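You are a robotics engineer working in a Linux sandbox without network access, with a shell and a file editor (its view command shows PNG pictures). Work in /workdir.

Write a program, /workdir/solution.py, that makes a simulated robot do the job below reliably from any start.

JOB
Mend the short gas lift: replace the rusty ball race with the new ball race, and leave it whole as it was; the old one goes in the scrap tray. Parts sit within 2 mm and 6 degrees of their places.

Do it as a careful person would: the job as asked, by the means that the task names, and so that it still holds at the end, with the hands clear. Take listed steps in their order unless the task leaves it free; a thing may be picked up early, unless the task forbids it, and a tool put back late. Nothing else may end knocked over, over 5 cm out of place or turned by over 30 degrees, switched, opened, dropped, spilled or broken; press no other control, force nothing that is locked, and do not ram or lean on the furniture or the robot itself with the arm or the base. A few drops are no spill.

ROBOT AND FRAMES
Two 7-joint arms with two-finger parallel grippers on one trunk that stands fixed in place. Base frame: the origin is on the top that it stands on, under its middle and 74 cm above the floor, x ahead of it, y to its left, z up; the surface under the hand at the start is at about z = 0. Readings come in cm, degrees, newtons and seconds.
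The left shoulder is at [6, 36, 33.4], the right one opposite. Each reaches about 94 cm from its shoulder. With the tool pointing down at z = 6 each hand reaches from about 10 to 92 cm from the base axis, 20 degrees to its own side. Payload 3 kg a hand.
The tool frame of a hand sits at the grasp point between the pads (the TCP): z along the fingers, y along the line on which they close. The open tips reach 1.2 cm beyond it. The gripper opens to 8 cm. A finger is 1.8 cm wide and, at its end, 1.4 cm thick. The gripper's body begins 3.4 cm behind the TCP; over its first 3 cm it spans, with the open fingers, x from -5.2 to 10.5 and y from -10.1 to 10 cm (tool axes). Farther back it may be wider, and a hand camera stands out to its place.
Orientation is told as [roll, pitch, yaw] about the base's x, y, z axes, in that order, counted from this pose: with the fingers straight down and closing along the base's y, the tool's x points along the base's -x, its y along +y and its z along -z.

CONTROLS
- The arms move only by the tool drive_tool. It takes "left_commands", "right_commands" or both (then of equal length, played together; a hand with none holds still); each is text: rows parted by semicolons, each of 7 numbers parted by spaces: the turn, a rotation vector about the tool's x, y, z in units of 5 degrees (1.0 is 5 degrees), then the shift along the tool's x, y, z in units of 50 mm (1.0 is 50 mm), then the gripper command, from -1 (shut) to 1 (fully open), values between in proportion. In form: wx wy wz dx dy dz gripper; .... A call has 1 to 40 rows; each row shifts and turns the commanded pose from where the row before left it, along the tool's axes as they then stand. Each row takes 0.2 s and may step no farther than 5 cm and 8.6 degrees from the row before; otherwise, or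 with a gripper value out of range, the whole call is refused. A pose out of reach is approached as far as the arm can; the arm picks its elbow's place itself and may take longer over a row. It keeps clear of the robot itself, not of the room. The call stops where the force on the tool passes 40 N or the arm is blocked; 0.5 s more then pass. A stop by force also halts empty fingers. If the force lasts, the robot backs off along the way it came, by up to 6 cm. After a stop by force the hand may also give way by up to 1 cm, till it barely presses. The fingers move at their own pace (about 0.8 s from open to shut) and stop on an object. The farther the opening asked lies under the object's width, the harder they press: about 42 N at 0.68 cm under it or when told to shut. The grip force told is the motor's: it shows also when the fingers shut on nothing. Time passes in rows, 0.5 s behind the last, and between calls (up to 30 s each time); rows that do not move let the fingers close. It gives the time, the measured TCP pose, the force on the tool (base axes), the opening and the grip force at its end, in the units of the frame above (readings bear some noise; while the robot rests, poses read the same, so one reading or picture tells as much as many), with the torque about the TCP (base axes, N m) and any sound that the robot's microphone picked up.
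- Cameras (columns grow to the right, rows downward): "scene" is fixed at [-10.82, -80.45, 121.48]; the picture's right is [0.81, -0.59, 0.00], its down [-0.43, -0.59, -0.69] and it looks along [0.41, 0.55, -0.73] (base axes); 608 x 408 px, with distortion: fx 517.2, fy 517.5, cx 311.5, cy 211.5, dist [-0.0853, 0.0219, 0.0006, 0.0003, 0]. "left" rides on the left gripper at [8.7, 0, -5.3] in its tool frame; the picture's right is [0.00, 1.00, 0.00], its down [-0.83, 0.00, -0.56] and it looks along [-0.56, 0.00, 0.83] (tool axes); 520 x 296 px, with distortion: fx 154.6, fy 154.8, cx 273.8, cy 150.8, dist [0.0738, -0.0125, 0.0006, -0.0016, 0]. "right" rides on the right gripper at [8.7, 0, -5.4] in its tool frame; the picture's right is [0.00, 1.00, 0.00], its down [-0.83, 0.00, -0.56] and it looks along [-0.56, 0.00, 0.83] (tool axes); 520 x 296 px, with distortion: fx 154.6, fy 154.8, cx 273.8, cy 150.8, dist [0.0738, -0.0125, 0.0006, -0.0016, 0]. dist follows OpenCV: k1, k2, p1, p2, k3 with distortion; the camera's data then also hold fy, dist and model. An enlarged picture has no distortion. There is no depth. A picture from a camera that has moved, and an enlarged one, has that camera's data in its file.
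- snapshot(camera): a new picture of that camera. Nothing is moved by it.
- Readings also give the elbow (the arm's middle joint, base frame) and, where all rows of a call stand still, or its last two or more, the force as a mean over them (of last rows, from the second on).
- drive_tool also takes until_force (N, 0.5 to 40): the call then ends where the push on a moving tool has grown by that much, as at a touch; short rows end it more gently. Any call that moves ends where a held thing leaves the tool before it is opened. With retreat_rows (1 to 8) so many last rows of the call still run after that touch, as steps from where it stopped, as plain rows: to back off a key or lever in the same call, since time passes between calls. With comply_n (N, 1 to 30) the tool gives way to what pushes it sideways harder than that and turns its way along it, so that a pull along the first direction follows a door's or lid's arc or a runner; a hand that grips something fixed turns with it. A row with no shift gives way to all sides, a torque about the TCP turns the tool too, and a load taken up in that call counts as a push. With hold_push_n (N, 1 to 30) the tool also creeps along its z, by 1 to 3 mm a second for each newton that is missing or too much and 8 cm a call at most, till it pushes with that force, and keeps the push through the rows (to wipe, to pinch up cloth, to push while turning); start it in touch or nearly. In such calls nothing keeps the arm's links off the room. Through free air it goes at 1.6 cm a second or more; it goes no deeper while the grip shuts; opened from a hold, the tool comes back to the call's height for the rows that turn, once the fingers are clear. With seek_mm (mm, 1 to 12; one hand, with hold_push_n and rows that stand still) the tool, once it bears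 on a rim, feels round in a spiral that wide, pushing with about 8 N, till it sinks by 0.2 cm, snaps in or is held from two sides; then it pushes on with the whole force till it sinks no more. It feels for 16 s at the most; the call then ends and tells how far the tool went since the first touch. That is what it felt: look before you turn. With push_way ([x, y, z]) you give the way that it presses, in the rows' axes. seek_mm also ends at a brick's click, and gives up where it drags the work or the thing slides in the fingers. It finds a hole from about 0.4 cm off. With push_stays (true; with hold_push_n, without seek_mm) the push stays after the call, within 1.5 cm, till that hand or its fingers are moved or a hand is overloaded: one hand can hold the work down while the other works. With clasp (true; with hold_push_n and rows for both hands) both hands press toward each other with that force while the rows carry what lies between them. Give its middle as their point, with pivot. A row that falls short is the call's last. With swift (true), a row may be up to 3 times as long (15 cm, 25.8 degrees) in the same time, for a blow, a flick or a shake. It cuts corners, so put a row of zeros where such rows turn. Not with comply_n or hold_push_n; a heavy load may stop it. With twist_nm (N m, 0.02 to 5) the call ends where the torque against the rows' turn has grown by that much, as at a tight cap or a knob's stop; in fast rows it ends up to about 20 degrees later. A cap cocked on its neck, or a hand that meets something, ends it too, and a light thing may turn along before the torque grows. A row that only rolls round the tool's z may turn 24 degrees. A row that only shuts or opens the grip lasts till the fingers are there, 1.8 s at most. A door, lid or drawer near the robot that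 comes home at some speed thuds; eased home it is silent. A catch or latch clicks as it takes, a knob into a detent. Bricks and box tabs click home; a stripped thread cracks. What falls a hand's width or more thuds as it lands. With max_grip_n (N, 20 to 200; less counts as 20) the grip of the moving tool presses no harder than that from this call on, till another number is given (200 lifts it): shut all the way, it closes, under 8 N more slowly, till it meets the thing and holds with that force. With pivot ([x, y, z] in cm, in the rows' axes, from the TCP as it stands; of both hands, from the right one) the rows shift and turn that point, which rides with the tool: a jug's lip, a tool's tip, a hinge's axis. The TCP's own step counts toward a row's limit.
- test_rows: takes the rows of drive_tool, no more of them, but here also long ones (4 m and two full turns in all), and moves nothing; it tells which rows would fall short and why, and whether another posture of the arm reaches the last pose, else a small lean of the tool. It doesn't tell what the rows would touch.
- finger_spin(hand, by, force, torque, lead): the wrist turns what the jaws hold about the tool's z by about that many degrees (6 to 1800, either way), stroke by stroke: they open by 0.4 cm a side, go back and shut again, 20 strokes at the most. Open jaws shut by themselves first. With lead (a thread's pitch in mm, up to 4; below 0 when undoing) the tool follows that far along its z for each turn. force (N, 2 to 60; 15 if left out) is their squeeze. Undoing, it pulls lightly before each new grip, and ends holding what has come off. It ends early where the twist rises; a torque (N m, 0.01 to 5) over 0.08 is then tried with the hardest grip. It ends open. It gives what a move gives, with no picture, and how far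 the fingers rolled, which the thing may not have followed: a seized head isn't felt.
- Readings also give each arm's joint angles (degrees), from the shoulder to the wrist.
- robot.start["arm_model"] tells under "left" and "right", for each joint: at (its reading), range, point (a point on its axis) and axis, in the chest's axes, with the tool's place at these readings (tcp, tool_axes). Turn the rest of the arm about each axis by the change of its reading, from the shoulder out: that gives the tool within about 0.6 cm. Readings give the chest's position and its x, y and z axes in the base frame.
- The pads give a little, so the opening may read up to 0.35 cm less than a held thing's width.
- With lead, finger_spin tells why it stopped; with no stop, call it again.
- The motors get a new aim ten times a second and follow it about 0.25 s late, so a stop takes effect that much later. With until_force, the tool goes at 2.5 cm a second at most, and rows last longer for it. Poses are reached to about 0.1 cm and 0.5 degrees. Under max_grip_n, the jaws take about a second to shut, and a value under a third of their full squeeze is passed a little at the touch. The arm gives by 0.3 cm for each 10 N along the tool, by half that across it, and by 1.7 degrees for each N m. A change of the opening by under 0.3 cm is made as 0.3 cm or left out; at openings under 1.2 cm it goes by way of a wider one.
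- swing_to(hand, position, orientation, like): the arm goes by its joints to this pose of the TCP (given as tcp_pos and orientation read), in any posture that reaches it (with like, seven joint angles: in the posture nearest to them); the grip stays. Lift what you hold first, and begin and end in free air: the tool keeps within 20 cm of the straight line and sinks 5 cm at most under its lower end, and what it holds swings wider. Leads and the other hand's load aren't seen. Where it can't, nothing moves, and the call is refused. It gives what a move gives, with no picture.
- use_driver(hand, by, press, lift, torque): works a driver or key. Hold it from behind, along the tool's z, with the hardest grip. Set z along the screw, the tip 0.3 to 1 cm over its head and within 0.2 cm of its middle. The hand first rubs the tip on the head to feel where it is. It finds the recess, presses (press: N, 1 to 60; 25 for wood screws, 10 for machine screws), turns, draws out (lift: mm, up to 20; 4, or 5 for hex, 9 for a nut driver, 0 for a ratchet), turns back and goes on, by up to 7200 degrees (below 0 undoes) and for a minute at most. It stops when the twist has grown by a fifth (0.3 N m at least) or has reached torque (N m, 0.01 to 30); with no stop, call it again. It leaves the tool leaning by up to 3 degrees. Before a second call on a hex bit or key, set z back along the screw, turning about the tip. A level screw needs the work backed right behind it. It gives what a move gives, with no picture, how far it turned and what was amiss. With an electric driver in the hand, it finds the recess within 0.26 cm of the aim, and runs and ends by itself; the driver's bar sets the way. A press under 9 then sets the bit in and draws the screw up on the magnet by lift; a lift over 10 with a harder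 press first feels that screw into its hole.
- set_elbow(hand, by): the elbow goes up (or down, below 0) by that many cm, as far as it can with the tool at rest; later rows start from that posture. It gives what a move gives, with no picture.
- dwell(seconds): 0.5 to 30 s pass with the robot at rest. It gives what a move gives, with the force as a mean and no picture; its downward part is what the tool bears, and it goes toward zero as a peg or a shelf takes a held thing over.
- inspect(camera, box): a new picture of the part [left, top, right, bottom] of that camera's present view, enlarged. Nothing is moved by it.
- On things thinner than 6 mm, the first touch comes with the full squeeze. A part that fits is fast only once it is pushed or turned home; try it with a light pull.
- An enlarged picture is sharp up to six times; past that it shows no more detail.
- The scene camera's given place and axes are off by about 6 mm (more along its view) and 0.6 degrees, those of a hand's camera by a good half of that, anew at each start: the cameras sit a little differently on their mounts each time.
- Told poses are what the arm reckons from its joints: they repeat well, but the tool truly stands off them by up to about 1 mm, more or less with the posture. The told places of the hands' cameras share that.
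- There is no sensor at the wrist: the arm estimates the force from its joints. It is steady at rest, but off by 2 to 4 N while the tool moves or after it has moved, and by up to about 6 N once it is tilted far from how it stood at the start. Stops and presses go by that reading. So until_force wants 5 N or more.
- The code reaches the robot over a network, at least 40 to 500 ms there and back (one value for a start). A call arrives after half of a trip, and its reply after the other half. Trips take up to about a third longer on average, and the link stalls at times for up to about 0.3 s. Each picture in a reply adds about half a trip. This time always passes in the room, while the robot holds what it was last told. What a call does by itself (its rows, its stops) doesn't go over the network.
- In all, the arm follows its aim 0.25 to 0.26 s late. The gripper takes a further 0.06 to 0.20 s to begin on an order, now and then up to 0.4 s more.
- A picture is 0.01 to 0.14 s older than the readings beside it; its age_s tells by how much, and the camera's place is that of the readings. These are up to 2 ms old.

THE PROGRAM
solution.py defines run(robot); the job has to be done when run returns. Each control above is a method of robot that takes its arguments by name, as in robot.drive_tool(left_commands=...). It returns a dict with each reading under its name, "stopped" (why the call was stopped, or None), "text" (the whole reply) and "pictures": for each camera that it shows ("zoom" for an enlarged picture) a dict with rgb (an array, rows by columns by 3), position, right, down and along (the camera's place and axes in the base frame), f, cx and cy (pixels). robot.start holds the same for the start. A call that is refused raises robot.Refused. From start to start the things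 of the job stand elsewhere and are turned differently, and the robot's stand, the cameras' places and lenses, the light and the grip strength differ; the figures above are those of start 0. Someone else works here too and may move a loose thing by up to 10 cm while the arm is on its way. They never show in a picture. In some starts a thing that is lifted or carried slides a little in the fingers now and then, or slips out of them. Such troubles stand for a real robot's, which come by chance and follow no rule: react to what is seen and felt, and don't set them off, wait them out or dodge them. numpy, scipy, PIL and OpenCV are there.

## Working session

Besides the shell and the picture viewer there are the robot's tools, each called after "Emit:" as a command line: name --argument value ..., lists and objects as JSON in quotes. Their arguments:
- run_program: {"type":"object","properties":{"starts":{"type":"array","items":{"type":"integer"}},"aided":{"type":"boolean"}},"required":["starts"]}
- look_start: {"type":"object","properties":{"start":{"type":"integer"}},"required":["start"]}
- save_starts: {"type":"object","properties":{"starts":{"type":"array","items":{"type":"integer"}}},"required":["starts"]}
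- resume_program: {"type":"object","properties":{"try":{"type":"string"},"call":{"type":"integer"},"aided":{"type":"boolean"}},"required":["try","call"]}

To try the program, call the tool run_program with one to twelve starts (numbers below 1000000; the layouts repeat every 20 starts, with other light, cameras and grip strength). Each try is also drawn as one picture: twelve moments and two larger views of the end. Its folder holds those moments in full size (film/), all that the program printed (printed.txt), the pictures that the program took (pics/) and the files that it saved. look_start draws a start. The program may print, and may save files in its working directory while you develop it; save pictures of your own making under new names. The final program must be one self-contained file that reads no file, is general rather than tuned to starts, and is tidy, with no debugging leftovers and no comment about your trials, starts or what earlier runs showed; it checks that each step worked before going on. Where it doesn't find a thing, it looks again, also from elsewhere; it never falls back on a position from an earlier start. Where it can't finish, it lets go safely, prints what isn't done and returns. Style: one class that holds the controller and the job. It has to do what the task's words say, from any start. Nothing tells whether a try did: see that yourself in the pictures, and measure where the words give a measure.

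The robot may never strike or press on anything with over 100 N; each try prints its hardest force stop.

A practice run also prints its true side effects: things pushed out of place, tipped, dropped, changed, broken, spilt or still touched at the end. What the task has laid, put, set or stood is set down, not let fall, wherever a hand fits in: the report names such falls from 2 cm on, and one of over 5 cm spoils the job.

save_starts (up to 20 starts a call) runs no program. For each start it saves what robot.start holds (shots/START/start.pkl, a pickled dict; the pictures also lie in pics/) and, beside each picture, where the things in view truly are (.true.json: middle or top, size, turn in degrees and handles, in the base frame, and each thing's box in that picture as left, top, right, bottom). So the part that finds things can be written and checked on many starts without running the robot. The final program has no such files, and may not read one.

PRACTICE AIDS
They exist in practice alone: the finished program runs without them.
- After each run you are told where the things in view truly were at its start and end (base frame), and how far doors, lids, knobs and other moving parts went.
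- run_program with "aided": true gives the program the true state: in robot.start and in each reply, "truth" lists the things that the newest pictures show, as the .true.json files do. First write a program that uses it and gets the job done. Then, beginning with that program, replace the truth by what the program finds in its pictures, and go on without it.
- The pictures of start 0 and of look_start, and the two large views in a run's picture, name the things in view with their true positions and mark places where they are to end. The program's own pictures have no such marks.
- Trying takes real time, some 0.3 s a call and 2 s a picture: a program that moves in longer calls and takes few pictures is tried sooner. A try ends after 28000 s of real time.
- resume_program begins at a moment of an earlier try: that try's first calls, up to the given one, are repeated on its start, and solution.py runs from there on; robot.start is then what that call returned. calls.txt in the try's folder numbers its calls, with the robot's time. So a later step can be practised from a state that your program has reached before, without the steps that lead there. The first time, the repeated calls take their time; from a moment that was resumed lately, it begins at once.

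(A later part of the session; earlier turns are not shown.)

```bash
cd /workdir && sed -n 420,760p job.py
```

```text
        starts = [match[1:] for match in self.match(view, part, guesses, span, rise)[:3] if match[0] > 0.15]
        for centre, axis in starts + guesses[:1] if starts else ():
            shape = self.shape_of(view, part, centre, axis)
            if len(shape.points) < 20:
                continue
            turn, shift, met = self.align([shape], centre, np.zeros(3), stiffness)
            centre, axis = centre + shift, turn @ axis
            score = self.likeness(self.shape_of(view, part, centre, axis), part.colour, np.zeros((1, 3)))[0]
            in_range = min(abs(centre[2] - guess[2]) for guess, _ in guesses) < rise + 0.1
            if in_range and score > 0.2 and score + met > (best.merit if best else MERIT):
                best = SimpleNamespace(centre=centre, axis=axis, merit=score + met, met=met)
        return best

    def examine(self, part, guesses, span, rise, loose=False):
        """Fits a part in a new picture of it."""
        radius = np.hypot(self.width(part), self.height(part)) / 2 + span
        return self.fit(self.look(guesses[0][0], radius), part, guesses, span, rise, loose)

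    def calibrate(self):
        """Finds how the hand camera really sits from the finger pads, open and shut."""
        shapes = []
        for opening in (0, 8):
            self.set_opening(opening)
            tcp, axes = self.tool_pose()
            jaw = np.array([0, self.readings["left_grip_width"] / 2, 0])
            edges = np.add(PAD_EDGES, jaw)
            inside = np.concatenate([np.linspace(*edge, 8) - [0, 0.12, 0] for edge in edges[:2]])
            for side in (axes, axes * [1, -1, 1]):
                view = self.look(tcp + side @ (jaw + [0.4, 0.4, 0]), 2.2)
                outline = self.straight_edges(tcp + edges @ side.T, 0.045)
                shapes.append(self.shape(view, *outline, tcp + inside @ side.T))
        shifts = np.array(list(product(np.arange(-1.2, 1.21, 0.1), repeat=3)))
        scores = sum(self.likeness(shape, BLACK, shifts) for shape in shapes)
        turn, shift, met = self.align(shapes, view.eye, shifts[scores.argmax()],
                                      np.r_[0, 0, 0, 1.5, 1.5, 1.5], (10, 5, 3, 2))
        if met > 0.55:
            self.mount_turn, self.mount_shift = view.axes @ turn @ view.axes.T, view.axes @ shift
        return met > 0.55

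    # -------------------------------------------------------------- finding

    @staticmethod
    def headings(step, turn=360):
        """Level directions, those nearest to straight ahead first."""
        angles = np.radians(sorted(np.arange(-turn / 2, turn / 2, step), key=abs))
        return [np.array([np.cos(angle), np.sin(angle), 0]) for angle in angles]

    def rests(self, part, point):
        """The (centre, axis) of each way in which a thing may rest on a point."""
        standing = point + self.height(part) / 2 * UP
        if part is TRAY:
            return [(standing, heading) for heading in self.headings(7.5, 180)]
        if part is TUBE:
            lying = point + self.width(part) / 2 * UP
            return [(standing, UP), (standing, -UP)] + [(lying, heading) for heading in self.headings(10)]
        return [(standing, UP)]

    def spot(self, part, level, rise):
        """Looks for a thing that rests at about this level anywhere under the hand."""
        point = np.r_[self.aim[:2] + [2, 0], level]
        score, centre, _ = self.match(self.look(point, 13), part, self.rests(part, point)[::2], (12, 20), rise)[0]
        if score < 0.1:
            return None
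        return self.examine(part, self.rests(part, np.r_[centre[:2], level]), 2, rise + 1, part in (TUBE, TRAY))

    def find(self, part):
        """Looks for a loose thing where it was last seen, then all over the bench."""
        lookouts = LOOKOUTS
        if part in self.places:
            last = self.places[part].centre[:2]
            if self.travel(last) and self.still_there(part):
                return self.places[part]
            lookouts = [last - [2, 0], *sorted(LOOKOUTS, key=lambda lookout: np.linalg.norm(lookout - last))]
        for lookout in lookouts:
            pose = self.travel(lookout) and self.spot(part, self.rod_tip[2] - LIFT_HEIGHT, 1)
            if pose:
                self.places[part] = pose
                return pose
        raise RuntimeError(f"the {part.name} was not found")

    def find_lift(self):
        calibrated = False
        for lookout in LOOKOUTS:
            if self.swing(np.r_[lookout, LOOKOUT_HEIGHT]):
                calibrated = calibrated or self.calibrate()
                cap = calibrated and self.spot(CAP, LIFT_HEIGHT, 3)
                if cap:
                    self.rod_tip = cap.centre - (CAP.seat + self.height(CAP) / 2) * UP
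                    return
        raise RuntimeError("the gas lift was not found")

    def seated(self, part):
        """The centre of a part that is in its place on the rod."""
        return self.rod_tip + (part.seat + self.height(part) / 2) * UP

    def top_part(self, stack):
        """How many of these parts a look shows to be on the rod, and the pose of the uppermost."""
        tolerance = 0.3 if self.rod_sightings else 1.2
        view = self.look(self.rod_tip - 1.5 * UP, 2.8 + tolerance)
        best, best_merit = (0, None), 0
        for count, part in enumerate(stack, 1):
            pose = self.fit(view, part, [(self.seated(part), UP)], tolerance, tolerance)
            if pose and np.linalg.norm(pose.centre - self.seated(part)) < 1.6 * tolerance:
                merit = pose.merit - 0.5 * (part is TUBE)  # the tube shows under other parts too
                if merit > best_merit:
                    best, best_merit = (count, pose), merit
        return best

    def read_stack(self, stack):
        """Goes over the lift and tells its uppermost part, out of this stack, and that part's pose."""
        expected = min([len(stack)] + [index for index, part in enumerate(stack) if part in self.places])
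        count, pose = 0, None
        for attempt, offset in enumerate(((0, 0, 0), (0, 0, 0), (-2, 2, 0), (2, -2, 0))):
            if attempt == 1:
                self.sweep_rod()
            self.travel(self.rod_tip + offset)
            count, pose = max((count, pose), self.top_part(stack), key=lambda sighting: sighting[0])
            if count >= expected:
                break
        if not count:
            raise RuntimeError("the parts on the rod could not be made out")
        self.places.pop(stack[count - 1], None)
        return stack[count - 1], pose

    # ------------------------------------------------------------ the bench

    def survey(self, target=None):
        """Maps the heights of the bench from one wide picture, leaving out the target thing."""
        view, level = self.look(), self.rod_tip[2] - LIFT_HEIGHT
        cells = np.dstack([BENCH, np.full(BENCH.shape[:2], level)])
        pixels = self.project(view, cells)
        seen = self.in_frame(view, cells) & (pixels[..., 1] < view.middle[1] + 0.3 * view.f)
        colours = self.sample(view.colours, pixels)
        brightness, warmth = colours[..., 0], colours[..., 1] - colours[..., 2]
        wood = seen & self.is_colour(colours, WOOD)
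        if wood.sum() < 500:
            raise RuntimeError("the kit's board was not found")
        brightness = brightness - np.median(brightness[wood])
        bare = seen & (np.abs(warmth - np.median(warmth[wood])) < 0.13) & (brightness > -0.7)
        _, labels, stats, _ = cv2.connectedComponentsWithStats(bare.astype(np.uint8))
        pieces = 1 + np.nonzero(stats[1:, cv2.CC_STAT_AREA] > 0.2 * stats[1:, cv2.CC_STAT_AREA].max())[0]
        board = np.zeros(bare.shape, np.uint8)
        cv2.fillConvexPoly(board, cv2.convexHull(cv2.findNonZero(np.isin(labels, pieces).astype(np.uint8))), 1)
        board = board > 0
        table = np.median(colours[seen & ~board & (self.depth_in(~board) < 5)], axis=0)
        others = seen & ~board & np.any(np.abs(colours - table) > (0.7, 0.2, 0.2), axis=-1)
        others = cv2.morphologyEx(others.astype(np.uint8), cv2.MORPH_CLOSE, np.ones((9, 9), np.uint8))
        self.floor = np.where(seen, level * board, np.nan)
        self.relief = np.where(board, level + np.minimum(2 * self.depth_in(~bare), 2.6), 2 * self.depth_in(others))
        if target:
            pose = self.places[target]
            reach = np.hypot(self.width(target), self.height(target)) / 2 + 1
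            self.relief[self.distances(pose.centre) < reach] = -np.inf
        towers = [(self.rod_tip, 2.6 if TUBE in self.places else 3.7, self.rod_tip[2] + 2)]
        for part, pose in self.places.items():
            if part not in (target, self.held, TRAY):
                margin = 1.2 if part is TUBE else 0.3
                towers.append((pose.centre, self.width(part) / 2 + margin, pose.centre[2] + self.height(part) / 2 + margin))
        for centre, radius, top in towers:
            self.relief = np.where(self.distances(centre) < radius, np.maximum(self.relief, top), self.relief)

    @staticmethod
    def depth_in(mask):
        """How far each cell of the map lies inside a mask."""
        return CELL * cv2.distanceTransform(mask.astype(np.uint8), cv2.DIST_L2, 5)

    @staticmethod
    def distances(point):
        return np.linalg.norm(BENCH - point[:2], axis=-1)

    def sunk(self, points):
        """How far, in all, points lie under the heights of the map."""
        cells = np.clip(np.rint((points[:, :2] - BENCH[0, 0]) / CELL).astype(int), 0, np.array(self.relief.shape) - 1)
        return np.maximum(self.relief[tuple(cells.T)] - points[:, 2] - 0.5, 0).sum()

    def crowding(self, position, axes, opening, limit=np.inf):
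        """How far hand and wrist would run into things at a pose; infinite if out of reach."""
        fingers = [(x, side * (opening / 2 + y), z) for x in (-0.9, 0.9) for side in (1, -1)
                   for y, z in ((0.2, TIP), (1.4, TIP), (2.4, -1), (4, -2.5))]
        overlap = self.sunk(position + np.r_[HAND_BODY, fingers] @ axes.T)
        if overlap > limit or any(np.linalg.norm(position - failed) < 2 and np.abs(axes - turned).max() < 0.4
                                  for failed, turned in self.failed_poses):
            return np.inf
        angles = self.posture(position, axes)
        if angles is None or self.posture(np.r_[position[:2], self.travel_height(axes)], axes) is None:
            return np.inf
        joints = self.arm_pose("left", angles)[2]
        (elbow, _), (wrist, hinge) = joints[3], joints[5]
        balls = np.array([wrist, wrist + 7 * hinge, (2 * wrist + elbow) / 3 + 4 * hinge])
        under = np.array([(x, y, -np.sqrt(37 - x * x - y * y))
                          for x, y in product(range(-6, 7, 2), repeat=2) if x * x + y * y < 37])
        return overlap + self.sunk((balls[:, None] + under).reshape(-1, 3))

    def free_place(self, radius, near, options, keep_off=()):
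        """The bare spot nearest to `near`, best on the board, where one of the options has room.

        An option is a list of hand poses, each the tool's axes and the TCP from the spot.
        Gives the spot and the option's first pose.
        """
        room = sum(self.depth_in((self.floor == level) & (self.relief == self.floor))
                   for level in (0, np.nanmax(self.floor)))
        cost = self.distances(near) + 25 * (self.floor == 0)
        left, right = (self.robot.start["arm_model"][hand]["point"][0] for hand in ("left", "right"))
        usable = (room > radius) & (self.distances(left) < 72)
        for centre, distance in [(left, 32), (right, 32), *keep_off]:
            usable &= self.distances(centre) > distance
        tried = np.zeros_like(usable)
        for cell in np.argwhere(usable)[np.argsort(cost[usable])]:
            if not tried[tuple(cell)]:
                spot = np.r_[BENCH[tuple(cell)], self.floor[tuple(cell)]]
                tried |= self.distances(spot) < 1.1
                for poses in options:
                    if all(self.crowding(spot + reach, axes, self.width(self.held) + 1.2, 0) == 0
                           for axes, reach in poses):
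                        return spot, poses[0]
        raise RuntimeError(f"there is no room to put the {self.held.name} down")

    # ------------------------------------------------------------- handling

    def holding(self):
        """Whether a part is still between the fingers; a lost one is expected under the hand."""
        if self.held and self.readings["left_grip_width"] < self.width(self.held) - 0.65:
            self.set_opening(0)
            if self.readings["left_grip_width"] < 0.1:
                print(f"The {self.held.name} has slipped out of the fingers.")
                self.expect(self.held, np.r_[self.aim[:2], self.rod_tip[2] - LIFT_HEIGHT])
                self.held = None
        return self.held is not None

    def expect(self, part, point):
        """Notes that a part should stand on a point."""
        self.places[part] = SimpleNamespace(centre=point + self.height(part) / 2 * UP, axis=UP)

    def release(self, opening):
        self.held = None
        self.set_opening(opening)

    def feel_down(self, target):
        """Goes over a point and gently down to it; False if something is in the way."""
        self.move(np.r_[target[:2], self.aim[2]], speed=4)
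        self.move(target, speed=2.5, guard=8)
        return self.tool_pose()[0][2] < target[2] + 0.3

    def grasp(self, part, target):
        """Comes down on a part from above and shuts the fingers at the TCP `target`."""
        if not self.feel_down(target):
            return False
        self.set_opening(0)
        if not -0.65 < self.readings["left_grip_width"] - self.width(part) < 0.15:
            self.set_opening(self.width(part) + 1.2)
            return False
        self.held = part
        return True

    def close_in(self, part, axes, reach, opening):
        """Brings the hand down to just over a loose part, looking at it again on the way."""
        pose = self.places[part]
        guard = 10 if self.crowding(pose.centre + reach, axes, opening) or axes[2, 2] > -0.95 else None
        if not self.travel(pose.centre + reach, axes):
            return False
        for gap in {TUBE: (11, 4.5), TRAY: (11,)}.get(part, (9, 2.5 + self.height(part) / 2)):
            if not (self.move(self.places[part].centre + reach + gap * UP, guard=guard) and self.still_there(part)):
                return False
        return True

    def pick_up(self, part, axes, reach, opening):
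        """Grips a loose part with the TCP at `reach` from its centre."""
        self.set_opening(opening)
        if not (self.close_in(part, axes, reach, opening) and self.grasp(part, self.places[part].centre + reach)):
            self.failed_poses.append((self.places[part].centre + reach, axes))
        return self.held is part

    def set_down(self, target):
        """Lowers the held part until it rests, with the TCP at about `target`, and lets go."""
        guard = 10 if self.aim_axes[2, 2] > -0.95 else None
        touched = self.move(target + 2.5 * UP, guard=guard) and not self.move(target - UP, speed=1.5, guard=6)
        if not (self.holding() and touched) or self.aim[2] > target[2] + 1.5:
            return False
        self.release(self.width(self.held) + 1)
        self.move_to_height(self.aim[2] + 4.5, speed=5)
        return True

    def put_down(self, target, axes):
        """Carries the held part to where the TCP is at `target`, and sets it down there."""
        if self.travel(target, axes) and self.holding() and self.set_down(target):
            return True
        if self.holding():
            self.failed_poses.append((target, axes))
        return False

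    def upright_reach(self, part):
        """From under a standing part to the TCP that holds it."""
        return (TIP + (part.grip if part in (TUBE, CAP) else 0.03)) * UP

    def keep_off(self, part):
        """The (centre, distance) pairs that a parked part has to keep to leave the others free."""
        return [(pose.centre, 18 if part is TUBE and other in (TRAY, NEW_RACE, UPPER_WASHER)
                 else (self.width(part) + self.width(other)) / 2 + 2)
                for other, pose in self.places.items() if other is not part]

    def park(self):
        """Sets the held part down on a free spot; False if it is not seen standing there."""
        part = self.held
        near = self.rod_tip + ([8, 36, 0] if part is TUBE else [-6, 20, 0])
        for _ in range(4):
            self.travel(self.aim)
            self.survey()
            spot, (axes, reach) = self.free_place(self.width(part) / 2 + 0.8, near,
                                                  [[(DOWNWARD, self.upright_reach(part))]], self.keep_off(part))
            if self.put_down(spot + reach, axes):
                self.expect(part, spot)
                return self.still_there(part)
            if not self.held:
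                return False
        raise RuntimeError(f"the {part.name} could not be set down")

    def still_there(self, part):
        """Looks whether a thing is about where it was, and notes its exact pose."""
        last, large = self.places[part], part in (TUBE, TRAY)
        pose = self.examine(part, [(last.centre, last.axis)], 1.5, 2 if large else 1, large)
        self.places[part] = pose or last
        return pose is not None

    def tube_grip(self, axis, side, end, lean):
        """The tool's axes, and the TCP from the tube's centre, to grip it from a side.

        The hand leans by 0 or 45 degrees toward an end, with its camera away from that end.
        """
        cos, sin = np.cos(np.radians(lean)), np.sin(np.radians(lean))
        x, z = sin * side - cos * end * axis, -cos * side - sin * end * axis
        return np.column_stack([x, np.cross(z, x), z]), (3.0 * end if lean else 0) * axis

    def turn_tube(self):
        """Brings a fallen tube a step nearer to standing on its open end."""
        pose, half = self.places[TUBE], self.height(TUBE) / 2
        if pose.axis[2] < -0.7:
            choices = [(side, -1, 45) for side in self.headings(30)]
        else:
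            side = UP - pose.axis[2] * pose.axis
            choices = [(side / np.linalg.norm(side), *how) for how in ((1, 45), (1, 0), (-1, 0))]
        grips = [self.tube_grip(pose.axis, *choice) for choice in choices]
```

```bash
cd /workdir && sed -n 760,1200p job.py; cat dbg.py; cat lg.sh
```

```text
        grips = [self.tube_grip(pose.axis, *choice) for choice in choices]
        best = int(np.argmin([self.crowding(pose.centre + reach, axes, 7.5) for axes, reach in grips]))
        if not self.pick_up(TUBE, *grips[best], 7.5):
            return
        _, end, lean = choices[best]
        if (end, lean) == (1, 45):
            radius, lift = 3.3, half * UP
            options = [[self.tube_grip(UP, side, 1, 45), (DOWNWARD, self.upright_reach(TUBE) - lift)]
                       for side in self.headings(30)]
        else:
            radius, lift = half + 1, self.width(TUBE) / 2 * UP
            options = [[self.tube_grip(axis, UP, end, lean), self.tube_grip(axis, UP, 1, 45)]
                       for axis in self.headings(30)]
        options = [[(axes, reach + lift) for axes, reach in poses] for poses in options]
        spot, (axes, reach) = self.free_place(radius, pose.centre, options, self.keep_off(TUBE))
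        if self.put_down(spot + reach, axes):
            self.expect(TUBE, spot)
        elif self.held:
            self.park()

    def find_standing(self, part):
        """Finds a loose part and, if it is the tube and has fallen, stands it up."""
        for _ in range(8):
            pose = self.find(part)
            if pose.axis[2] > 0.9:
                return pose
            if part is TUBE:
                self.travel(pose.centre - [4, 0, 0])
                self.survey(part)
                self.turn_tube()
        raise RuntimeError(f"the {part.name} could not be stood up")

    def roomiest_axes(self, position, opening, headings):
        """The downward pose of the hand, out of these headings, that has most room at a position."""
        best, least = None, np.inf
        for heading in headings:
            axes = np.column_stack([-heading, np.cross(UP, heading), -UP])
            crowding = self.crowding(position, axes, opening, least)
            if crowding < least:
                best, least = axes, crowding
            if least == 0:
                break
        if best is None:
            raise RuntimeError(f"the hand cannot get to {position.round()}")
        return best

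    def fetch(self, part):
        """Finds a loose part and picks it up, with the hand turned so that it has room."""
        pose = self.find_standing(part)
        self.survey(part)
        reach = self.upright_reach(part) - self.height(part) / 2 * UP
        opening = self.width(part) + 1.2
        return self.pick_up(part, self.roomiest_axes(pose.centre + reach, opening, self.headings(15)), reach, opening)

    def repark(self, part):
        """Moves a loose part to a spot where it is out of the way."""
        if not any(self.fetch(part) and self.park() for _ in range(4)):
            raise RuntimeError(f"the {part.name} could not be parked")

    # -------------------------------------------------------------- the rod

    def take_off(self, part, trim):
        """Grips the uppermost part, `trim` higher than usual, and lifts it off the rod."""
        self.set_opening(self.width(part) + 1.2)
        target = self.rod_tip + (part.seat + part.grip + trim + TIP) * UP
        if self.grasp(part, target):
            self.move_to_height(target[2] + 2.15, speed=1.5 if part is CAP else 4)
            if part is TUBE:
                self.rock()
            self.move_to_height(self.travel_height(DOWNWARD) + (3.5 if part is TUBE else 0))
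        return self.holding()

    def came_alone(self):
        """Whether what lay under the part that was just lifted is still on the rod."""
        stack = WORN[:WORN.index(self.held)]
        return self.top_part(stack)[0] in (len(stack), 0)

    def sweep_rod(self):
        """Runs the nearly shut fingers down along the rod, so that a ring that hangs on it drops."""
        self.set_opening(1.4)
        if self.travel(self.rod_tip):
            self.feel_down(self.seated(LOWER_WASHER) + TIP * UP)

    def rock(self):
        """Rocks the half-lifted tube a little, so that a washer that clings in it stays on the rod."""
        rows = [np.r_[angle, 0, 0, 0, 0, 0] for angle in (1.25, 1.25, -2.5, -2.5, 1.25, 1.25)]
        self.drive(rows, pivot=[0, 0, 8.5])

    def held_offset(self):
        """The held part's centre from the TCP, in line with its hole; None if it sits too crooked."""
        part, tcp = self.held, self.tool_pose()[0]
        centre = tcp - self.upright_reach(part) + self.height(part) / 2 * UP
        leans = (0, 3, -3) if part is TUBE else (0, 10, -10)
        guesses = [(centre, Rotation.from_euler("y", lean, degrees=True).apply(UP)) for lean in leans]
        pose = self.examine(part, guesses, 1.2, 0.8 if part is TUBE else 0.3, loose=True)
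        if not pose or np.degrees(np.arccos(pose.axis[2])) > (2 if part is TUBE else 12):
            return None
        to_hole = self.height(part) / (2 if part is TUBE else -2)
        return pose.centre + to_hole * (pose.axis - UP) - tcp

    def thread(self):
        """Lowers the held part over the rod onto its seat and lets go of it there."""
        part, self.snapped = self.held, False
        for _ in range(3):
            offset = self.held_offset() if self.travel(self.rod_tip) and self.holding() else None
            if offset is None:
                return False
            target = self.seated(part) - offset
            self.move(np.r_[target[:2], target[2] - part.seat + 0.8], speed=4)
            if self.slide_down(target):
                if part is CAP:
                    self.press_home()
                self.release(self.width(part) + 1.2)
                self.back_off()
                self.places.pop(part, None)
                return True
        return False

    def slide_down(self, target):
        """Pushes the held part down the rod, harder each time that it sticks; True once it is seated."""
        for force in (6, 9, 12, 15):
            self.move(target - 0.5 * UP, speed=2.5 if self.held is TUBE else 1.5, guard=force)
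            if not self.holding():
                return False
            if self.tool_pose()[0][2] < target[2] + 0.3:
                return True
        return False

    def press_home(self):
        """Presses the cap down until it is heard to snap on."""
        for force in (14, 20, 25, 30):
            if not self.snapped:
                self.drive([np.zeros(6)] * 6, hold_push_n=force)

    def back_off(self):
        self.move_to_height(self.aim[2] + 3.5, speed=5)
        self.aim = self.tool_pose()[0]

    # -------------------------------------------------------------- the job

    def get_ready(self):
        self.swing(RIGHT_HAND_REST, hand="right")
        self.find_lift()
        self.find(NEW_RACE)
        self.find(TRAY)

    def remove(self, part):
        """Takes the uppermost part off the rod and, unless it is the rusty race, parks it."""
        trim = 0
        for attempt in range(6):
            if not self.take_off(part, trim):
                trim -= 0.05
            elif attempt < 3 and not self.came_alone():
                print(f"More than the {part.name} came off the rod; putting it back.")
                self.thread()
                trim += 0.07
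            if self.holding() and (part is OLD_RACE or self.park()):
                return
            if self.read_stack(WORN)[0] is not part:
                if part is TUBE:
                    self.repark(TUBE)
                return
        raise RuntimeError(f"the {part.name} could not be taken off the rod")

    def strip(self):
        """Takes everything over the lower thrust washer off the rod, ending with the rusty race."""
        for part in WORN[:0:-1]:
            top, pose = self.read_stack(WORN)
            if top is part:
                self.rod_sightings.append(self.rod_tip + pose.centre - self.seated(part))
                self.rod_tip = np.median(self.rod_sightings, axis=0)
                self.remove(part)
            elif (part, top) == (UPPER_WASHER, OLD_RACE):
                print(f"The {part.name} has gone with the tube; uncovering it.")
                self.expect(part, self.places[TUBE].centre - self.height(TUBE) / 2 * UP)
                self.repark(TUBE)
            else:
                raise RuntimeError(f"the {top.name} is uppermost, not the {part.name}")

    def in_tray(self):
        """Looks whether the rusty race lies in the tray."""
        race, tray = self.find(OLD_RACE), self.find(TRAY)
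        offset = race.centre - tray.centre
        return (abs(offset @ tray.axis) < self.width(TRAY) / 2 - 1
                and abs(offset @ np.cross(UP, tray.axis)) < TRAY_WIDTH / 2 - 1)

    def lay_in_tray(self):
        """Lays the held rusty race in the middle of the tray, the fingers opening along its length."""
        tray = self.find(TRAY)
        self.survey(TRAY)
        floor = (TRAY_FLOOR - self.height(TRAY) / 2) * UP
        reach, opening = floor + self.upright_reach(OLD_RACE), self.width(OLD_RACE) + 1
        across = [heading for heading in self.headings(15) if abs(heading @ tray.axis) < 0.5]
        axes = self.roomiest_axes(tray.centre + reach, opening, across)
        if not self.close_in(TRAY, axes, reach, opening):
            self.failed_poses.append((tray.centre + reach, axes))
        elif self.holding() and self.set_down(self.places[TRAY].centre + reach):
            self.expect(OLD_RACE, self.places[TRAY].centre + floor)

    def scrap(self):
        """Sees to it that the rusty race lies in the scrap tray."""
        for _ in range(8):
            if self.holding():
                self.lay_in_tray()
            elif self.in_tray():
                return
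            else:
                self.fetch(OLD_RACE)
        raise RuntimeError("the rusty race could not be laid in the tray")

    def build(self):
        """Puts the new race and all that belongs over it on the rod."""
        for _ in range(24):
            top, _ = self.read_stack(MENDED)
            if top is CAP:
                return
            if self.fetch(MENDED[MENDED.index(top) + 1]) and not self.thread():
                if self.holding():
                    self.park()
                else:
                    self.sweep_rod()
        raise RuntimeError("the lift could not be put together")

    def secure_cap(self):
        """Presses the cap on with the fingertips if it has not been heard to snap on yet."""
        if not self.snapped:
            self.sweep_rod()
            self.press_home()
            self.back_off()
        if not self.snapped:
            raise RuntimeError("the cap was not heard to snap on")

    def withdraw(self):
        """Sets down whatever is still held and takes the hand clear of the work."""
        try:
            if self.holding():
                self.park()
        except (RuntimeError, self.robot.Refused):
            self.move_to_height(0, speed=2.5, guard=6)
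            self.release(8)
        self.move_to_height(LOOKOUT_HEIGHT)

    def run(self):
        steps = [("find the lift, the new race and the tray", self.get_ready),
                 ("take the lift apart", self.strip),
                 ("put the rusty race in the scrap tray", self.scrap),
                 ("put the lift together with the new race", self.build),
                 ("press the cap home", self.secure_cap),
                 ("check that the rusty race is still in the tray", self.scrap)]
        try:
            while steps:
                steps[0][1]()
                print(f"Done: {steps.pop(0)[0]}.")
        except (RuntimeError, self.robot.Refused) as trouble:
            print(f"Stopping, as {trouble}.")
            for name, _ in steps:
                print(f"Not done: {name}.")
        self.withdraw()


def run(robot):
    GasLiftJob(robot).run()


# ---- practice harness (never part of the final program) ----
import time as _time
np.set_printoptions(suppress=True)
class Debug(GasLiftJob):
    n = 0
    def log(self, *a):
        print('t=%.1f' % self.readings['time'], *a)
    def call(self, control, **k):
        try: r = super().call(control, **k)
        except self.robot.Refused as e:
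            self.log('REFUSED', control, np.round(k.get('position', 0), 1), np.round(k.get('orientation', 0)), e); raise
        self.calls = getattr(self, 'calls', 0) + 1
        if control != 'inspect':
            L = self.readings; hd = [l for l in r['text'].split('\n') if l.startswith('heard')]
            st = (r.get('stopped') or ''); st = 'TOUCH' if "row's line" in st else st[:130]
            self.log('#%d' % self.calls, control[:5], L['left_tcp_pos'], L['left_orientation'], 'F', L['left_wrist_force'], 'w', L['left_grip_width'], 'q', *np.round(L['left_joint angles']).astype(int), {a: b for a, b in k.items() if a in ('until_force', 'hold_push_n')} or '', st, *hd)
        return r
    def develop(self, p):
        v = super().develop(p); self.n += 1; v.n = self.n; v.rgb = p['rgb']
        import pickle
        pickle.dump(dict({k: x for k, x in p.items() if k != 'rgb'}, mount=(self.mount_turn, self.mount_shift), truth=self.readings.get('truth'), tcp=self.readings['left_tcp_pos'], ori=self.readings['left_orientation'], w=self.readings['left_grip_width']), open('v%03d.pkl' % self.n, 'wb'))
        cv2.imwrite('v%03d.png' % self.n, p['rgb'][:, :, ::-1]); return v
    def true(self, part, near):
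        name = part.name.replace('upper ', '').replace('lower ', '')
        c = sorted([t for t in self.readings.get('truth') or [] if t['name'] == name], key=lambda t: np.linalg.norm(t['centre'] - near))
        return c[0] if c else None
    def align(self, *a, **k):
        r = super().align(*a, **k); self.met = r[2]; return r
    def match(self, view, part, guesses, span, rise):
        t = _time.time(); R = super().match(view, part, guesses, span, rise); r = R[0]; self.score = r[0]; self.met = -1
        if np.ndim(span): self.log('  scan v%03d' % view.n, part.name, round(r[0], 2), r[1].round(1), r[2].round(2), '%.1fs' % (_time.time() - t))
        return R
    def fit(self, view, part, guesses, span, rise, loose=False):
        p = super().fit(view, part, guesses, span, rise, loose)
        import pickle
        with open('fits.pkl', 'ab') as f: pickle.dump((view.n, part.name, guesses, span, rise, loose, p and p.centre), f)
        if p:
            t = self.true(part, p.centre)
            self.log('  fit v%03d' % view.n, part.name, p.centre.round(2), p.axis.round(3) if loose else '', 'merit %.2f met %.2f' % (p.merit, p.met), 'ERR %s tilt %s' % ((p.centre - t['centre']).round(2), t['tilt']) if t else '')
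        elif self.score >= 0.2 or span > 0.3: self.log('  nofit v%03d' % view.n, part.name, 'score %.2f met %.2f' % (self.score, self.met))
        return p
    def sweep_rod(self):
        self.log('SWEEP'); super().sweep_rod()
    def survey(self, target=None):
        super().survey(target)
        im = np.dstack([np.clip(self.relief, 0, 10) * 25, np.nan_to_num(self.floor, nan=-0.4) * 100 + 60, np.clip(self.relief, 0, 25) * 10]).clip(0, 255).astype(np.uint8)
        cv2.imwrite('map%03d.png' % self.n, im)
    def calibrate(self):
        r = super().calibrate(); self.log('  calibrated', r, round(self.met, 2), self.mount_shift.round(2)); return r
def run(robot):
    try:
        Debug(robot).run()
    except Exception:
        import traceback; print(traceback.format_exc())
    print('\n' * 2600)
#!/bin/bash
# lg.sh RUN : the noteworthy lines of a run
for d in runs/$1*; do echo "== $d"; grep -v '^$' $d/printed.txt | grep -v ' fit v\| drive .* q [-0-9 ]* *\({.*}\)\? *\(TOUCH\)\? *\(heard: pop\|heard: snap\)\?$\| swing .* q [-0-9 ]*$\|is on the rod\|^Done\|nofit.*met -1.00' | cut -c1-220; done
```

```bash
cd /workdir && cat job.py dbg.py > solution.py && python -c "import solution"
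```

```text
(no output)
```

Emit:
run_program --starts '[8,19,5,15]' --aided true

```text
start 8: the program ran to its end; ended at 356 s after 274 calls; force stops 0; side effects: none; picture: runs/032_start8/film.png
truly, at the start (base frame, cm): new ball race middle [24.0, -9.0, 2.0], turned -90.0 degrees; outer tube middle [32.0, -22.0, 15.5], turned -90.0 degrees; nylon washer middle [32.0, -22.0, 20.6], turned -90.0 degrees; end washer middle [32.0, -22.0, 21.0], turned -90.0 degrees; retaining cap middle [32.0, -22.0, 22.0], turned -90.0 degrees; lift scrap top [26.8, 0.0, 1.3], turned -8.0 degrees
truly, at the end (base frame, cm): outer tube middle [32.1, -22.0, 15.5], turned -90.0 degrees; nylon washer middle [32.0, -22.0, 20.6], turned -94.0 degrees; end washer middle [32.0, -22.0, 21.0], turned -90.0 degrees; retaining cap middle [32.0, -22.0, 22.0], turned -90.0 degrees; rusty ball race middle [26.6, 0.7, 1.6], turned -164.0 degrees; lift scrap top [26.6, 0.7, 1.3], turned -5.0 degrees; scrap tray middle [26.6, 0.7, 2.2], turned -5.0 degrees

start 19: the program ran to its end; ended at 350 s after 271 calls; force stops 1, the hardest at 40 N; side effects: none; picture: runs/032_start19/film.png
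truly, at the start (base frame, cm): new ball race middle [24.0, -9.0, 2.0], turned -90.0 degrees; outer tube middle [32.0, -22.0, 15.5], turned -90.0 degrees; nylon washer middle [32.0, -22.0, 20.6], turned -90.0 degrees; end washer middle [32.0, -22.0, 21.0], turned -90.0 degrees; retaining cap middle [32.0, -22.0, 22.0], turned -90.0 degrees; lift scrap top [22.2, 0.7, 1.3], turned 111.0 degrees
truly, at the end (base frame, cm): outer tube middle [32.0, -21.9, 15.5], turned -90.0 degrees; nylon washer middle [32.0, -22.0, 20.6], turned -122.0 degrees; end washer middle [32.0, -22.0, 21.0], turned -106.0 degrees; retaining cap middle [32.0, -22.0, 22.0], turned -57.0 degrees; rusty ball race middle [22.8, 0.7, 1.6], turned -90.0 degrees; lift scrap top [22.2, 0.7, 1.3], turned 111.0 degrees; scrap tray middle [22.2, 0.7, 2.2], turned 111.0 degrees

start 5: the program ran to its end; ended at 496 s after 286 calls; force stops 0; side effects: none; picture: runs/032_start5/film.png
truly, at the start (base frame, cm): new ball race middle [24.0, -4.0, 2.0], turned -90.0 degrees; outer tube middle [32.0, -17.0, 15.5], turned -90.0 degrees; nylon washer middle [32.0, -17.0, 20.6], turned -90.0 degrees; end washer middle [32.0, -17.0, 21.0], turned -90.0 degrees; retaining cap middle [32.0, -17.0, 22.0], turned -90.0 degrees; lift scrap top [35.0, 5.0, 1.3], turned -90.0 degrees; gas lift leaflet middle [58.9, -12.1, 13.3], turned -92.0 degrees
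truly, at the end (base frame, cm): outer tube middle [32.1, -17.0, 15.5], turned -92.0 degrees; nylon washer middle [32.0, -17.0, 20.6], turned -90.0 degrees; end washer middle [32.0, -17.0, 21.0], turned -90.0 degrees; retaining cap middle [32.0, -17.0, 22.0], turned -90.0 degrees; rusty ball race middle [35.5, 5.0, 1.6], turned -90.0 degrees; lift scrap top [35.0, 5.0, 1.3], turned -90.0 degrees; scrap tray middle [35.0, 5.0, 2.2], turned -90.0 degrees

start 15: the program ran to its end; ended at 367 s after 281 calls; force stops 0; side effects: none; picture: runs/032_start15/film.png
truly, at the start (base frame, cm): new ball race middle [24.0, -4.0, 2.0], turned -90.0 degrees; outer tube middle [32.0, -17.0, 15.5], turned -90.0 degrees; nylon washer middle [32.0, -17.0, 20.6], turned -90.0 degrees; end washer middle [32.0, -17.0, 21.0], turned -90.0 degrees; retaining cap middle [32.0, -17.0, 22.0], turned -90.0 degrees; lift scrap top [24.9, 5.7, 1.3], turned 81.0 degrees
truly, at the end (base frame, cm): new ball race middle [32.0, -17.0, 19.6], turned -102.0 degrees; outer tube middle [32.1, -17.0, 15.5], turned -90.0 degrees; nylon washer middle [32.0, -17.0, 20.6], turned -92.0 degrees; end washer middle [32.0, -17.0, 21.0], turned -90.0 degrees; retaining cap middle [32.0, -17.0, 22.0], turned -90.0 degrees; rusty ball race middle [25.4, 5.7, 1.6], turned -90.0 degrees; lift scrap top [24.9, 5.7, 1.3], turned 81.0 degrees; scrap tray middle [24.9, 5.7, 2.2], turned 81.0 degrees
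```

```bash
cd /workdir && ./lg.sh 032
```

```text
== runs/032_start15
t=5.0   calibrated True 1.0 [-0.07  0.38 -0.4 ]
t=5.0   scan v005 retaining cap 0.57 [ 32.  -16.6  22.2] [0. 0. 1.] 0.1s
t=7.7   scan v007 new ball race 0.59 [24.3 -3.7  0.9] [0. 0. 1.] 0.0s
t=7.7   scan v009 scrap tray 0.59 [25.1  6.   1.9] [0.13 0.99 0.  ] 1.7s
t=45.8   nofit v016 lower thrust washer score 0.20 met 0.06
t=63.4   nofit v019 lower thrust washer score 0.21 met 0.07
t=63.4   nofit v019 upper thrust washer score 0.20 met 0.23
t=103.2   nofit v024 lower thrust washer score 0.48 met 0.30
t=121.4   nofit v027 lower thrust washer score 0.32 met 0.49
t=130.0 #96 drive [32.04, -16.85, 26.56] [0.1, -0.1, 0.1] F [0.4, -0.7, -1.7] w 0.0 q 61 11 3 115 -1 55 64  stopped in row 3 (left hand): the held thing left the tool; the commanded pose is now the measured one
The upper thrust washer has slipped out of the fingers.
t=131.7   nofit v028 lower thrust washer score 0.32 met 0.49
t=240.6   nofit v051 lower thrust washer score 0.36 met 0.46
t=302.0   nofit v063 lower thrust washer score 0.20 met 0.07
== runs/032_start19
t=5.2   calibrated True 0.98 [-0.19 -0.08  0.09]
t=5.2   scan v005 retaining cap 0.54 [ 31.8 -21.8  22.2] [0. 0. 1.] 0.1s
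t=7.7   scan v007 new ball race 0.6 [24.3 -9.2  0.9] [0. 0. 1.] 0.0s
t=7.7   scan v009 scrap tray 0.22 [20.9 -1.3  3. ] [0.92 0.38 0.  ] 2.5s
t=50.7 #44 drive [31.94, 0.51, 18.03] [0.1, 0.1, 0.0] F [-1.4, 0.6, -0.2] w 0.0 q 54 -3 0 148 0 35 54  stopped in row 6 (left hand): the held thing left the tool; the commanded pose is now the measured one heard: thud
The end washer has slipped out of the fingers.
t=55.8   nofit v018 lower thrust washer score 0.20 met 0.11
t=55.8   nofit v018 upper thrust washer score 0.20 met 0.23
t=55.8   nofit v019 lower thrust washer score 0.21 met 0.10
t=55.8   nofit v019 upper thrust washer score 0.21 met 0.21
t=94.3   nofit v024 lower thrust washer score 0.48 met 0.49
t=111.4   nofit v027 lower thrust washer score 0.31 met 0.49
t=164.3   nofit v038 upper thrust washer score 0.21 met 0.07
t=203.2 #160 drive [30.07, 6.51, 2.14] [-0.1, 0.2, 0.1] F [-1.5, 0.1, -0.4] w 3.69 q 49 19 1 156 -2 4 52 {'until_force': 8} stopped in row 6 (left hand): the force on the tool passed its limit at 40 N (the readings are f
t=219.9   nofit v050 lower thrust washer score 0.39 met 0.50
t=278.3   nofit v062 lower thrust washer score 0.21 met 0.12
t=278.3   nofit v062 upper thrust washer score 0.21 met 0.21
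== runs/032_start5
t=7.6   calibrated True 1.0 [0.19 0.3  0.27]
t=7.6   scan v005 retaining cap 0.57 [ 32.  -16.9  22.2] [0. 0. 1.] 0.1s
t=12.6   scan v007 new ball race 0.58 [24.3 -3.9  1. ] [0. 0. 1.] 0.0s
t=12.6   scan v009 scrap tray 0.5 [34.5  4.4  3.1] [0.13 0.99 0.  ] 1.7s
t=64.0   nofit v016 lower thrust washer score 0.20 met 0.07
t=85.8   nofit v019 lower thrust washer score 0.21 met 0.07
t=85.8   nofit v019 upper thrust washer score 0.20 met 0.20
t=135.4   nofit v024 lower thrust washer score 0.49 met 0.30
t=158.6   nofit v027 lower thrust washer score 0.29 met 0.50
t=301.0   nofit v050 lower thrust washer score 0.36 met 0.45
t=319.2   nofit v055 lower thrust washer score 0.35 met 0.46
t=326.1   scan v057 outer tube 0.55 [48.  22.7  5.9] [0. 0. 1.] 6.8s
t=409.7   nofit v069 lower thrust washer score 0.20 met 0.09
t=486.6   nofit v081 outer tube score 0.29 met 0.55
== runs/032_start8
t=5.2   calibrated True 0.96 [-0.21 -0.03  0.24]
t=5.2   scan v005 retaining cap 0.55 [ 31.8 -21.9  22.2] [0. 0. 1.] 0.1s
t=7.5   scan v007 new ball race 0.59 [24.1 -9.2  0.9] [0. 0. 1.] 0.0s
t=7.5   scan v009 scrap tray 0.44 [26.7 -0.4  1.9] [1. 0. 0.] 2.8s
t=61.5   nofit v019 upper thrust washer score 0.20 met 0.22
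t=98.8   nofit v024 lower thrust washer score 0.55 met 0.46
t=116.7   nofit v027 lower thrust washer score 0.30 met 0.48
t=233.7   nofit v050 lower thrust washer score 0.39 met 0.49
t=293.5   nofit v062 upper thrust washer score 0.20 met 0.16
```

```bash
cd /workdir && grep -v '^$' runs/032_start19/printed.txt | sed -n '/^t=19[0-9]/,/^t=22[0-9]/p' | cut -c1-330; echo; grep -v '^$' runs/032_start15/printed.txt | sed -n '/^t=12[0-9]/,/^t=15[0-9]/p' | cut -c1-260
```

```text
t=190.9 #148 drive [31.97, -21.99, 26.18] [-0.1, 0.2, 0.1] F [-2.4, 0.0, -1.4] w 3.69 q 64 19 2 104 0 57 66  
t=191.7 #149 drive [31.96, -21.96, 26.38] [-0.1, 0.2, 0.1] F [-2.5, 0.0, -1.6] w 3.69 q 64 19 2 104 0 58 66  
t=191.7   fit v044 new ball race [ 31.95 -21.98  19.6 ]  merit 1.18 met 0.79 ERR [-0.05  0.02 -0.1 ] tilt 0
t=194.3 #151 swing [30.06, 6.51, 26.43] [-0.2, 0.1, 0.1] F [-1.0, 0.3, -1.8] w 3.69 q 50 -24 1 154 1 50 50  
t=194.3   fit v045 upper thrust washer [30.21  6.5   0.76]  merit 1.59 met 0.85 ERR [ 0.21 -0.   -0.34] tilt 0
t=195.4 #154 drive [30.06, 6.51, 26.42] [-0.1, 0.2, 0.1] F [-1.0, 0.5, -1.9] w 3.69 q 50 -24 1 154 1 50 50  
t=198.1 #155 drive [30.27, 6.49, 10.77] [-0.1, 0.2, 0.1] F [-2.0, 0.3, 0.6] w 3.69 q 48 1 3 159 0 20 50  
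t=198.1   fit v047 upper thrust washer [30.06  6.5   1.  ]  merit 1.53 met 0.92 ERR [ 0.06  0.   -0.1 ] tilt 0
t=199.9 #157 drive [30.11, 6.53, 4.69] [-0.1, 0.2, 0.1] F [-1.5, -0.6, -0.5] w 3.69 q 48 14 2 158 -2 9 52  
t=199.9   fit v048 upper thrust washer [30.04  6.49  1.03]  merit 1.39 met 0.87 ERR [ 0.04 -0.01 -0.07] tilt 0
t=201.2 #159 drive [30.11, 6.54, 4.71] [-0.1, 0.2, 0.1] F [-1.5, -0.6, -0.5] w 3.69 q 48 14 2 158 -2 9 52  
t=203.2 #160 drive [30.07, 6.51, 2.14] [-0.1, 0.2, 0.1] F [-1.5, 0.1, -0.4] w 3.69 q 49 19 1 156 -2 4 52 {'until_force': 8} stopped in row 6 (left hand): the force on the tool passed its limit at 40 N (the readings are from after the stop); the commanded
t=204.8 #161 drive [30.07, 6.51, 2.18] [0.0, 0.2, 0.1] F [-2.4, 0.4, 0.1] w 2.37 q 49 19 1 156 -2 4 52  
t=206.0 #162 drive [30.06, 6.47, 4.16] [0.0, 0.2, 0.1] F [-1.7, 0.9, -1.4] w 2.37 q 49 15 2 158 -2 8 52  
t=208.3 #163 drive [30.06, 6.52, 26.54] [0.0, 0.2, 0.1] F [-1.4, 0.0, -0.7] w 2.37 q 47 -24 4 154 2 50 49  
t=210.5 #164 swing [31.97, -22.0, 26.52] [0.1, 0.1, -0.1] F [-1.4, 1.2, 0.5] w 2.37 q 64 19 2 104 -1 58 66  
t=210.5   fit v049 upper thrust washer [ 31.99 -22.    25.3 ] [-0.009 -0.001  1.   ] merit 1.36 met 0.81 ERR [ 0.09 -0.   -0.1 ] tilt 0
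t=212.3 #166 drive [31.98, -22.0, 24.39] [0.1, 0.1, -0.1] F [-2.0, -0.4, -0.4] w 2.37 q 64 20 2 105 -1 55 66  
t=215.7 #167 drive [32.0, -22.0, 21.18] [0.1, 0.1, -0.1] F [-1.3, 0.5, 0.5] w 2.37 q 64 22 2 106 -1 51 66 {'until_force': 6} TOUCH
t=216.7 #168 drive [32.0, -22.0, 21.17] [0.1, 0.1, -0.1] F [-1.2, 0.4, -0.1] w 3.67 q 64 22 2 106 -1 51 66  
t=218.1 #169 drive [31.96, -21.97, 24.68] [0.0, 0.1, -0.1] F [-0.6, 0.4, -1.9] w 3.67 q 63 20 3 105 -1 56 66  
t=219.1 #170 drive [31.94, -21.89, 26.42] [0.0, 0.1, -0.1] F [-0.7, 0.6, -1.9] w 3.67 q 63 18 3 104 -1 58 66  
t=219.9 #171 drive [31.94, -21.9, 26.4] [0.1, 0.1, -0.1] F [-0.7, 0.6, -1.9] w 3.67 q 63 18 3 104 -1 58 66  
t=219.9   nofit v050 lower thrust washer score 0.39 met 0.50
t=219.9   fit v050 upper thrust washer [ 31.99 -21.99  19.99]  merit 1.26 met 0.81 ERR [-0.01  0.01 -0.01] tilt 0
t=222.2 #173 swing [40.11, 5.57, 26.39] [0.2, -0.1, -0.2] F [-1.8, 0.1, 0.6] w 3.67 q 44 -10 -2 141 -1 49 42  

t=121.4 #89 swing [31.98, -16.94, 26.46] [0.3, -0.1, 0.1] F [0.8, 0.3, -0.8] w 5.98 q 61 11 3 114 -1 55 65  
t=121.4   nofit v027 lower thrust washer score 0.32 met 0.49
t=121.4   fit v027 upper thrust washer [ 32.04 -16.87  19.99]  merit 1.20 met 0.79 ERR [ 0.04  0.13 -0.01] tilt 0
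t=123.0 #91 drive [31.99, -16.88, 26.44] [0.1, -0.1, 0.1] F [0.5, 0.2, -0.6] w 3.69 q 61 11 3 115 -1 54 64  
t=123.8 #92 drive [31.99, -16.88, 26.44] [0.1, -0.1, 0.1] F [0.5, 0.0, -0.7] w 3.69 q 61 11 3 115 -1 54 64  
t=126.7 #93 drive [32.03, -16.88, 21.19] [0.1, -0.1, 0.1] F [0.4, -0.3, 0.5] w 3.69 q 61 15 3 117 -1 48 65 {'until_force': 8} 
t=127.7 #94 drive [32.03, -16.88, 21.21] [0.1, -0.1, 0.1] F [-0.2, -0.2, 0.7] w 2.36 q 61 15 3 117 -1 48 65  
t=128.9 #95 drive [32.06, -16.88, 23.34] [0.1, -0.1, 0.1] F [0.4, -0.2, -2.4] w 2.36 q 61 13 3 116 -1 50 65  
t=130.0 #96 drive [32.04, -16.85, 26.56] [0.1, -0.1, 0.1] F [0.4, -0.7, -1.7] w 0.0 q 61 11 3 115 -1 55 64  stopped in row 3 (left hand): the held thing left the tool; the commanded pose is now the measured one
t=130.8 #97 drive [32.04, -16.85, 26.55] [0.1, -0.1, 0.1] F [0.6, -0.6, -1.6] w 0.0 q 61 11 3 115 -1 54 64  
The upper thrust washer has slipped out of the fingers.
t=131.7 #98 swing [32.04, -16.82, 26.42] [0.1, -0.1, 0.1] F [0.6, -0.4, -1.0] w 0.0 q 61 11 3 115 -1 54 65  
t=131.7   nofit v028 lower thrust washer score 0.32 met 0.49
t=131.7   fit v028 upper thrust washer [ 32.07 -16.9   20.01]  merit 1.18 met 0.78 ERR [0.07 0.1  0.01] tilt 0
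t=133.5 #100 drive [32.04, -16.82, 26.43] [0.1, -0.1, 0.1] F [0.7, -0.5, -0.8] w 3.7 q 61 11 3 115 -1 54 64  
t=134.3 #101 drive [32.04, -16.82, 26.43] [0.1, -0.1, 0.1] F [0.5, -0.2, -1.2] w 3.7 q 61 11 3 115 -1 54 64  
t=137.1 #102 drive [32.07, -16.85, 21.08] [0.1, -0.1, 0.1] F [1.5, -0.5, 0.0] w 3.7 q 60 15 4 117 -1 48 65 {'until_force': 8} 
t=138.4 #103 drive [32.07, -16.85, 21.08] [0.1, -0.1, 0.1] F [1.4, -1.1, 0.5] w 2.36 q 60 15 4 117 -1 48 65  
t=139.6 #104 drive [32.01, -16.85, 23.21] [0.1, -0.1, 0.1] F [-0.7, -0.9, -1.6] w 2.36 q 60 14 4 116 -1 50 65  
t=140.8 #105 drive [31.98, -16.83, 26.47] [0.1, -0.1, 0.1] F [0.3, -1.2, -2.2] w 2.36 q 60 11 4 115 -1 54 65  
t=140.8   fit v029 rusty ball race [ 31.9  -16.87  19.79]  merit 1.02 met 0.64 ERR [-0.1   0.03  0.09] tilt 0
t=142.9 #108 swing [34.55, -3.5, 26.57] [0.2, -0.1, 0.2] F [0.0, -1.0, -0.5] w 2.36 q 54 -5 1 135 0 50 54  
t=146.4 #109 drive [34.46, -3.48, 4.61] [0.0, 0.0, 0.1] F [0.7, -0.7, -0.4] w 2.36 q 54 23 0 139 0 18 54  
t=149.2 #110 drive [34.52, -3.56, 2.08] [0.1, 0.1, 0.1] F [-0.1, -0.3, 0.0] w 2.36 q 54 28 0 137 0 15 54 {'until_force': 6} TOUCH
t=150.2 #111 drive [34.52, -3.55, 2.07] [0.1, 0.1, 0.1] F [-0.5, 0.1, 0.5] w 3.46 q 54 28 0 137 0 16 54  
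```

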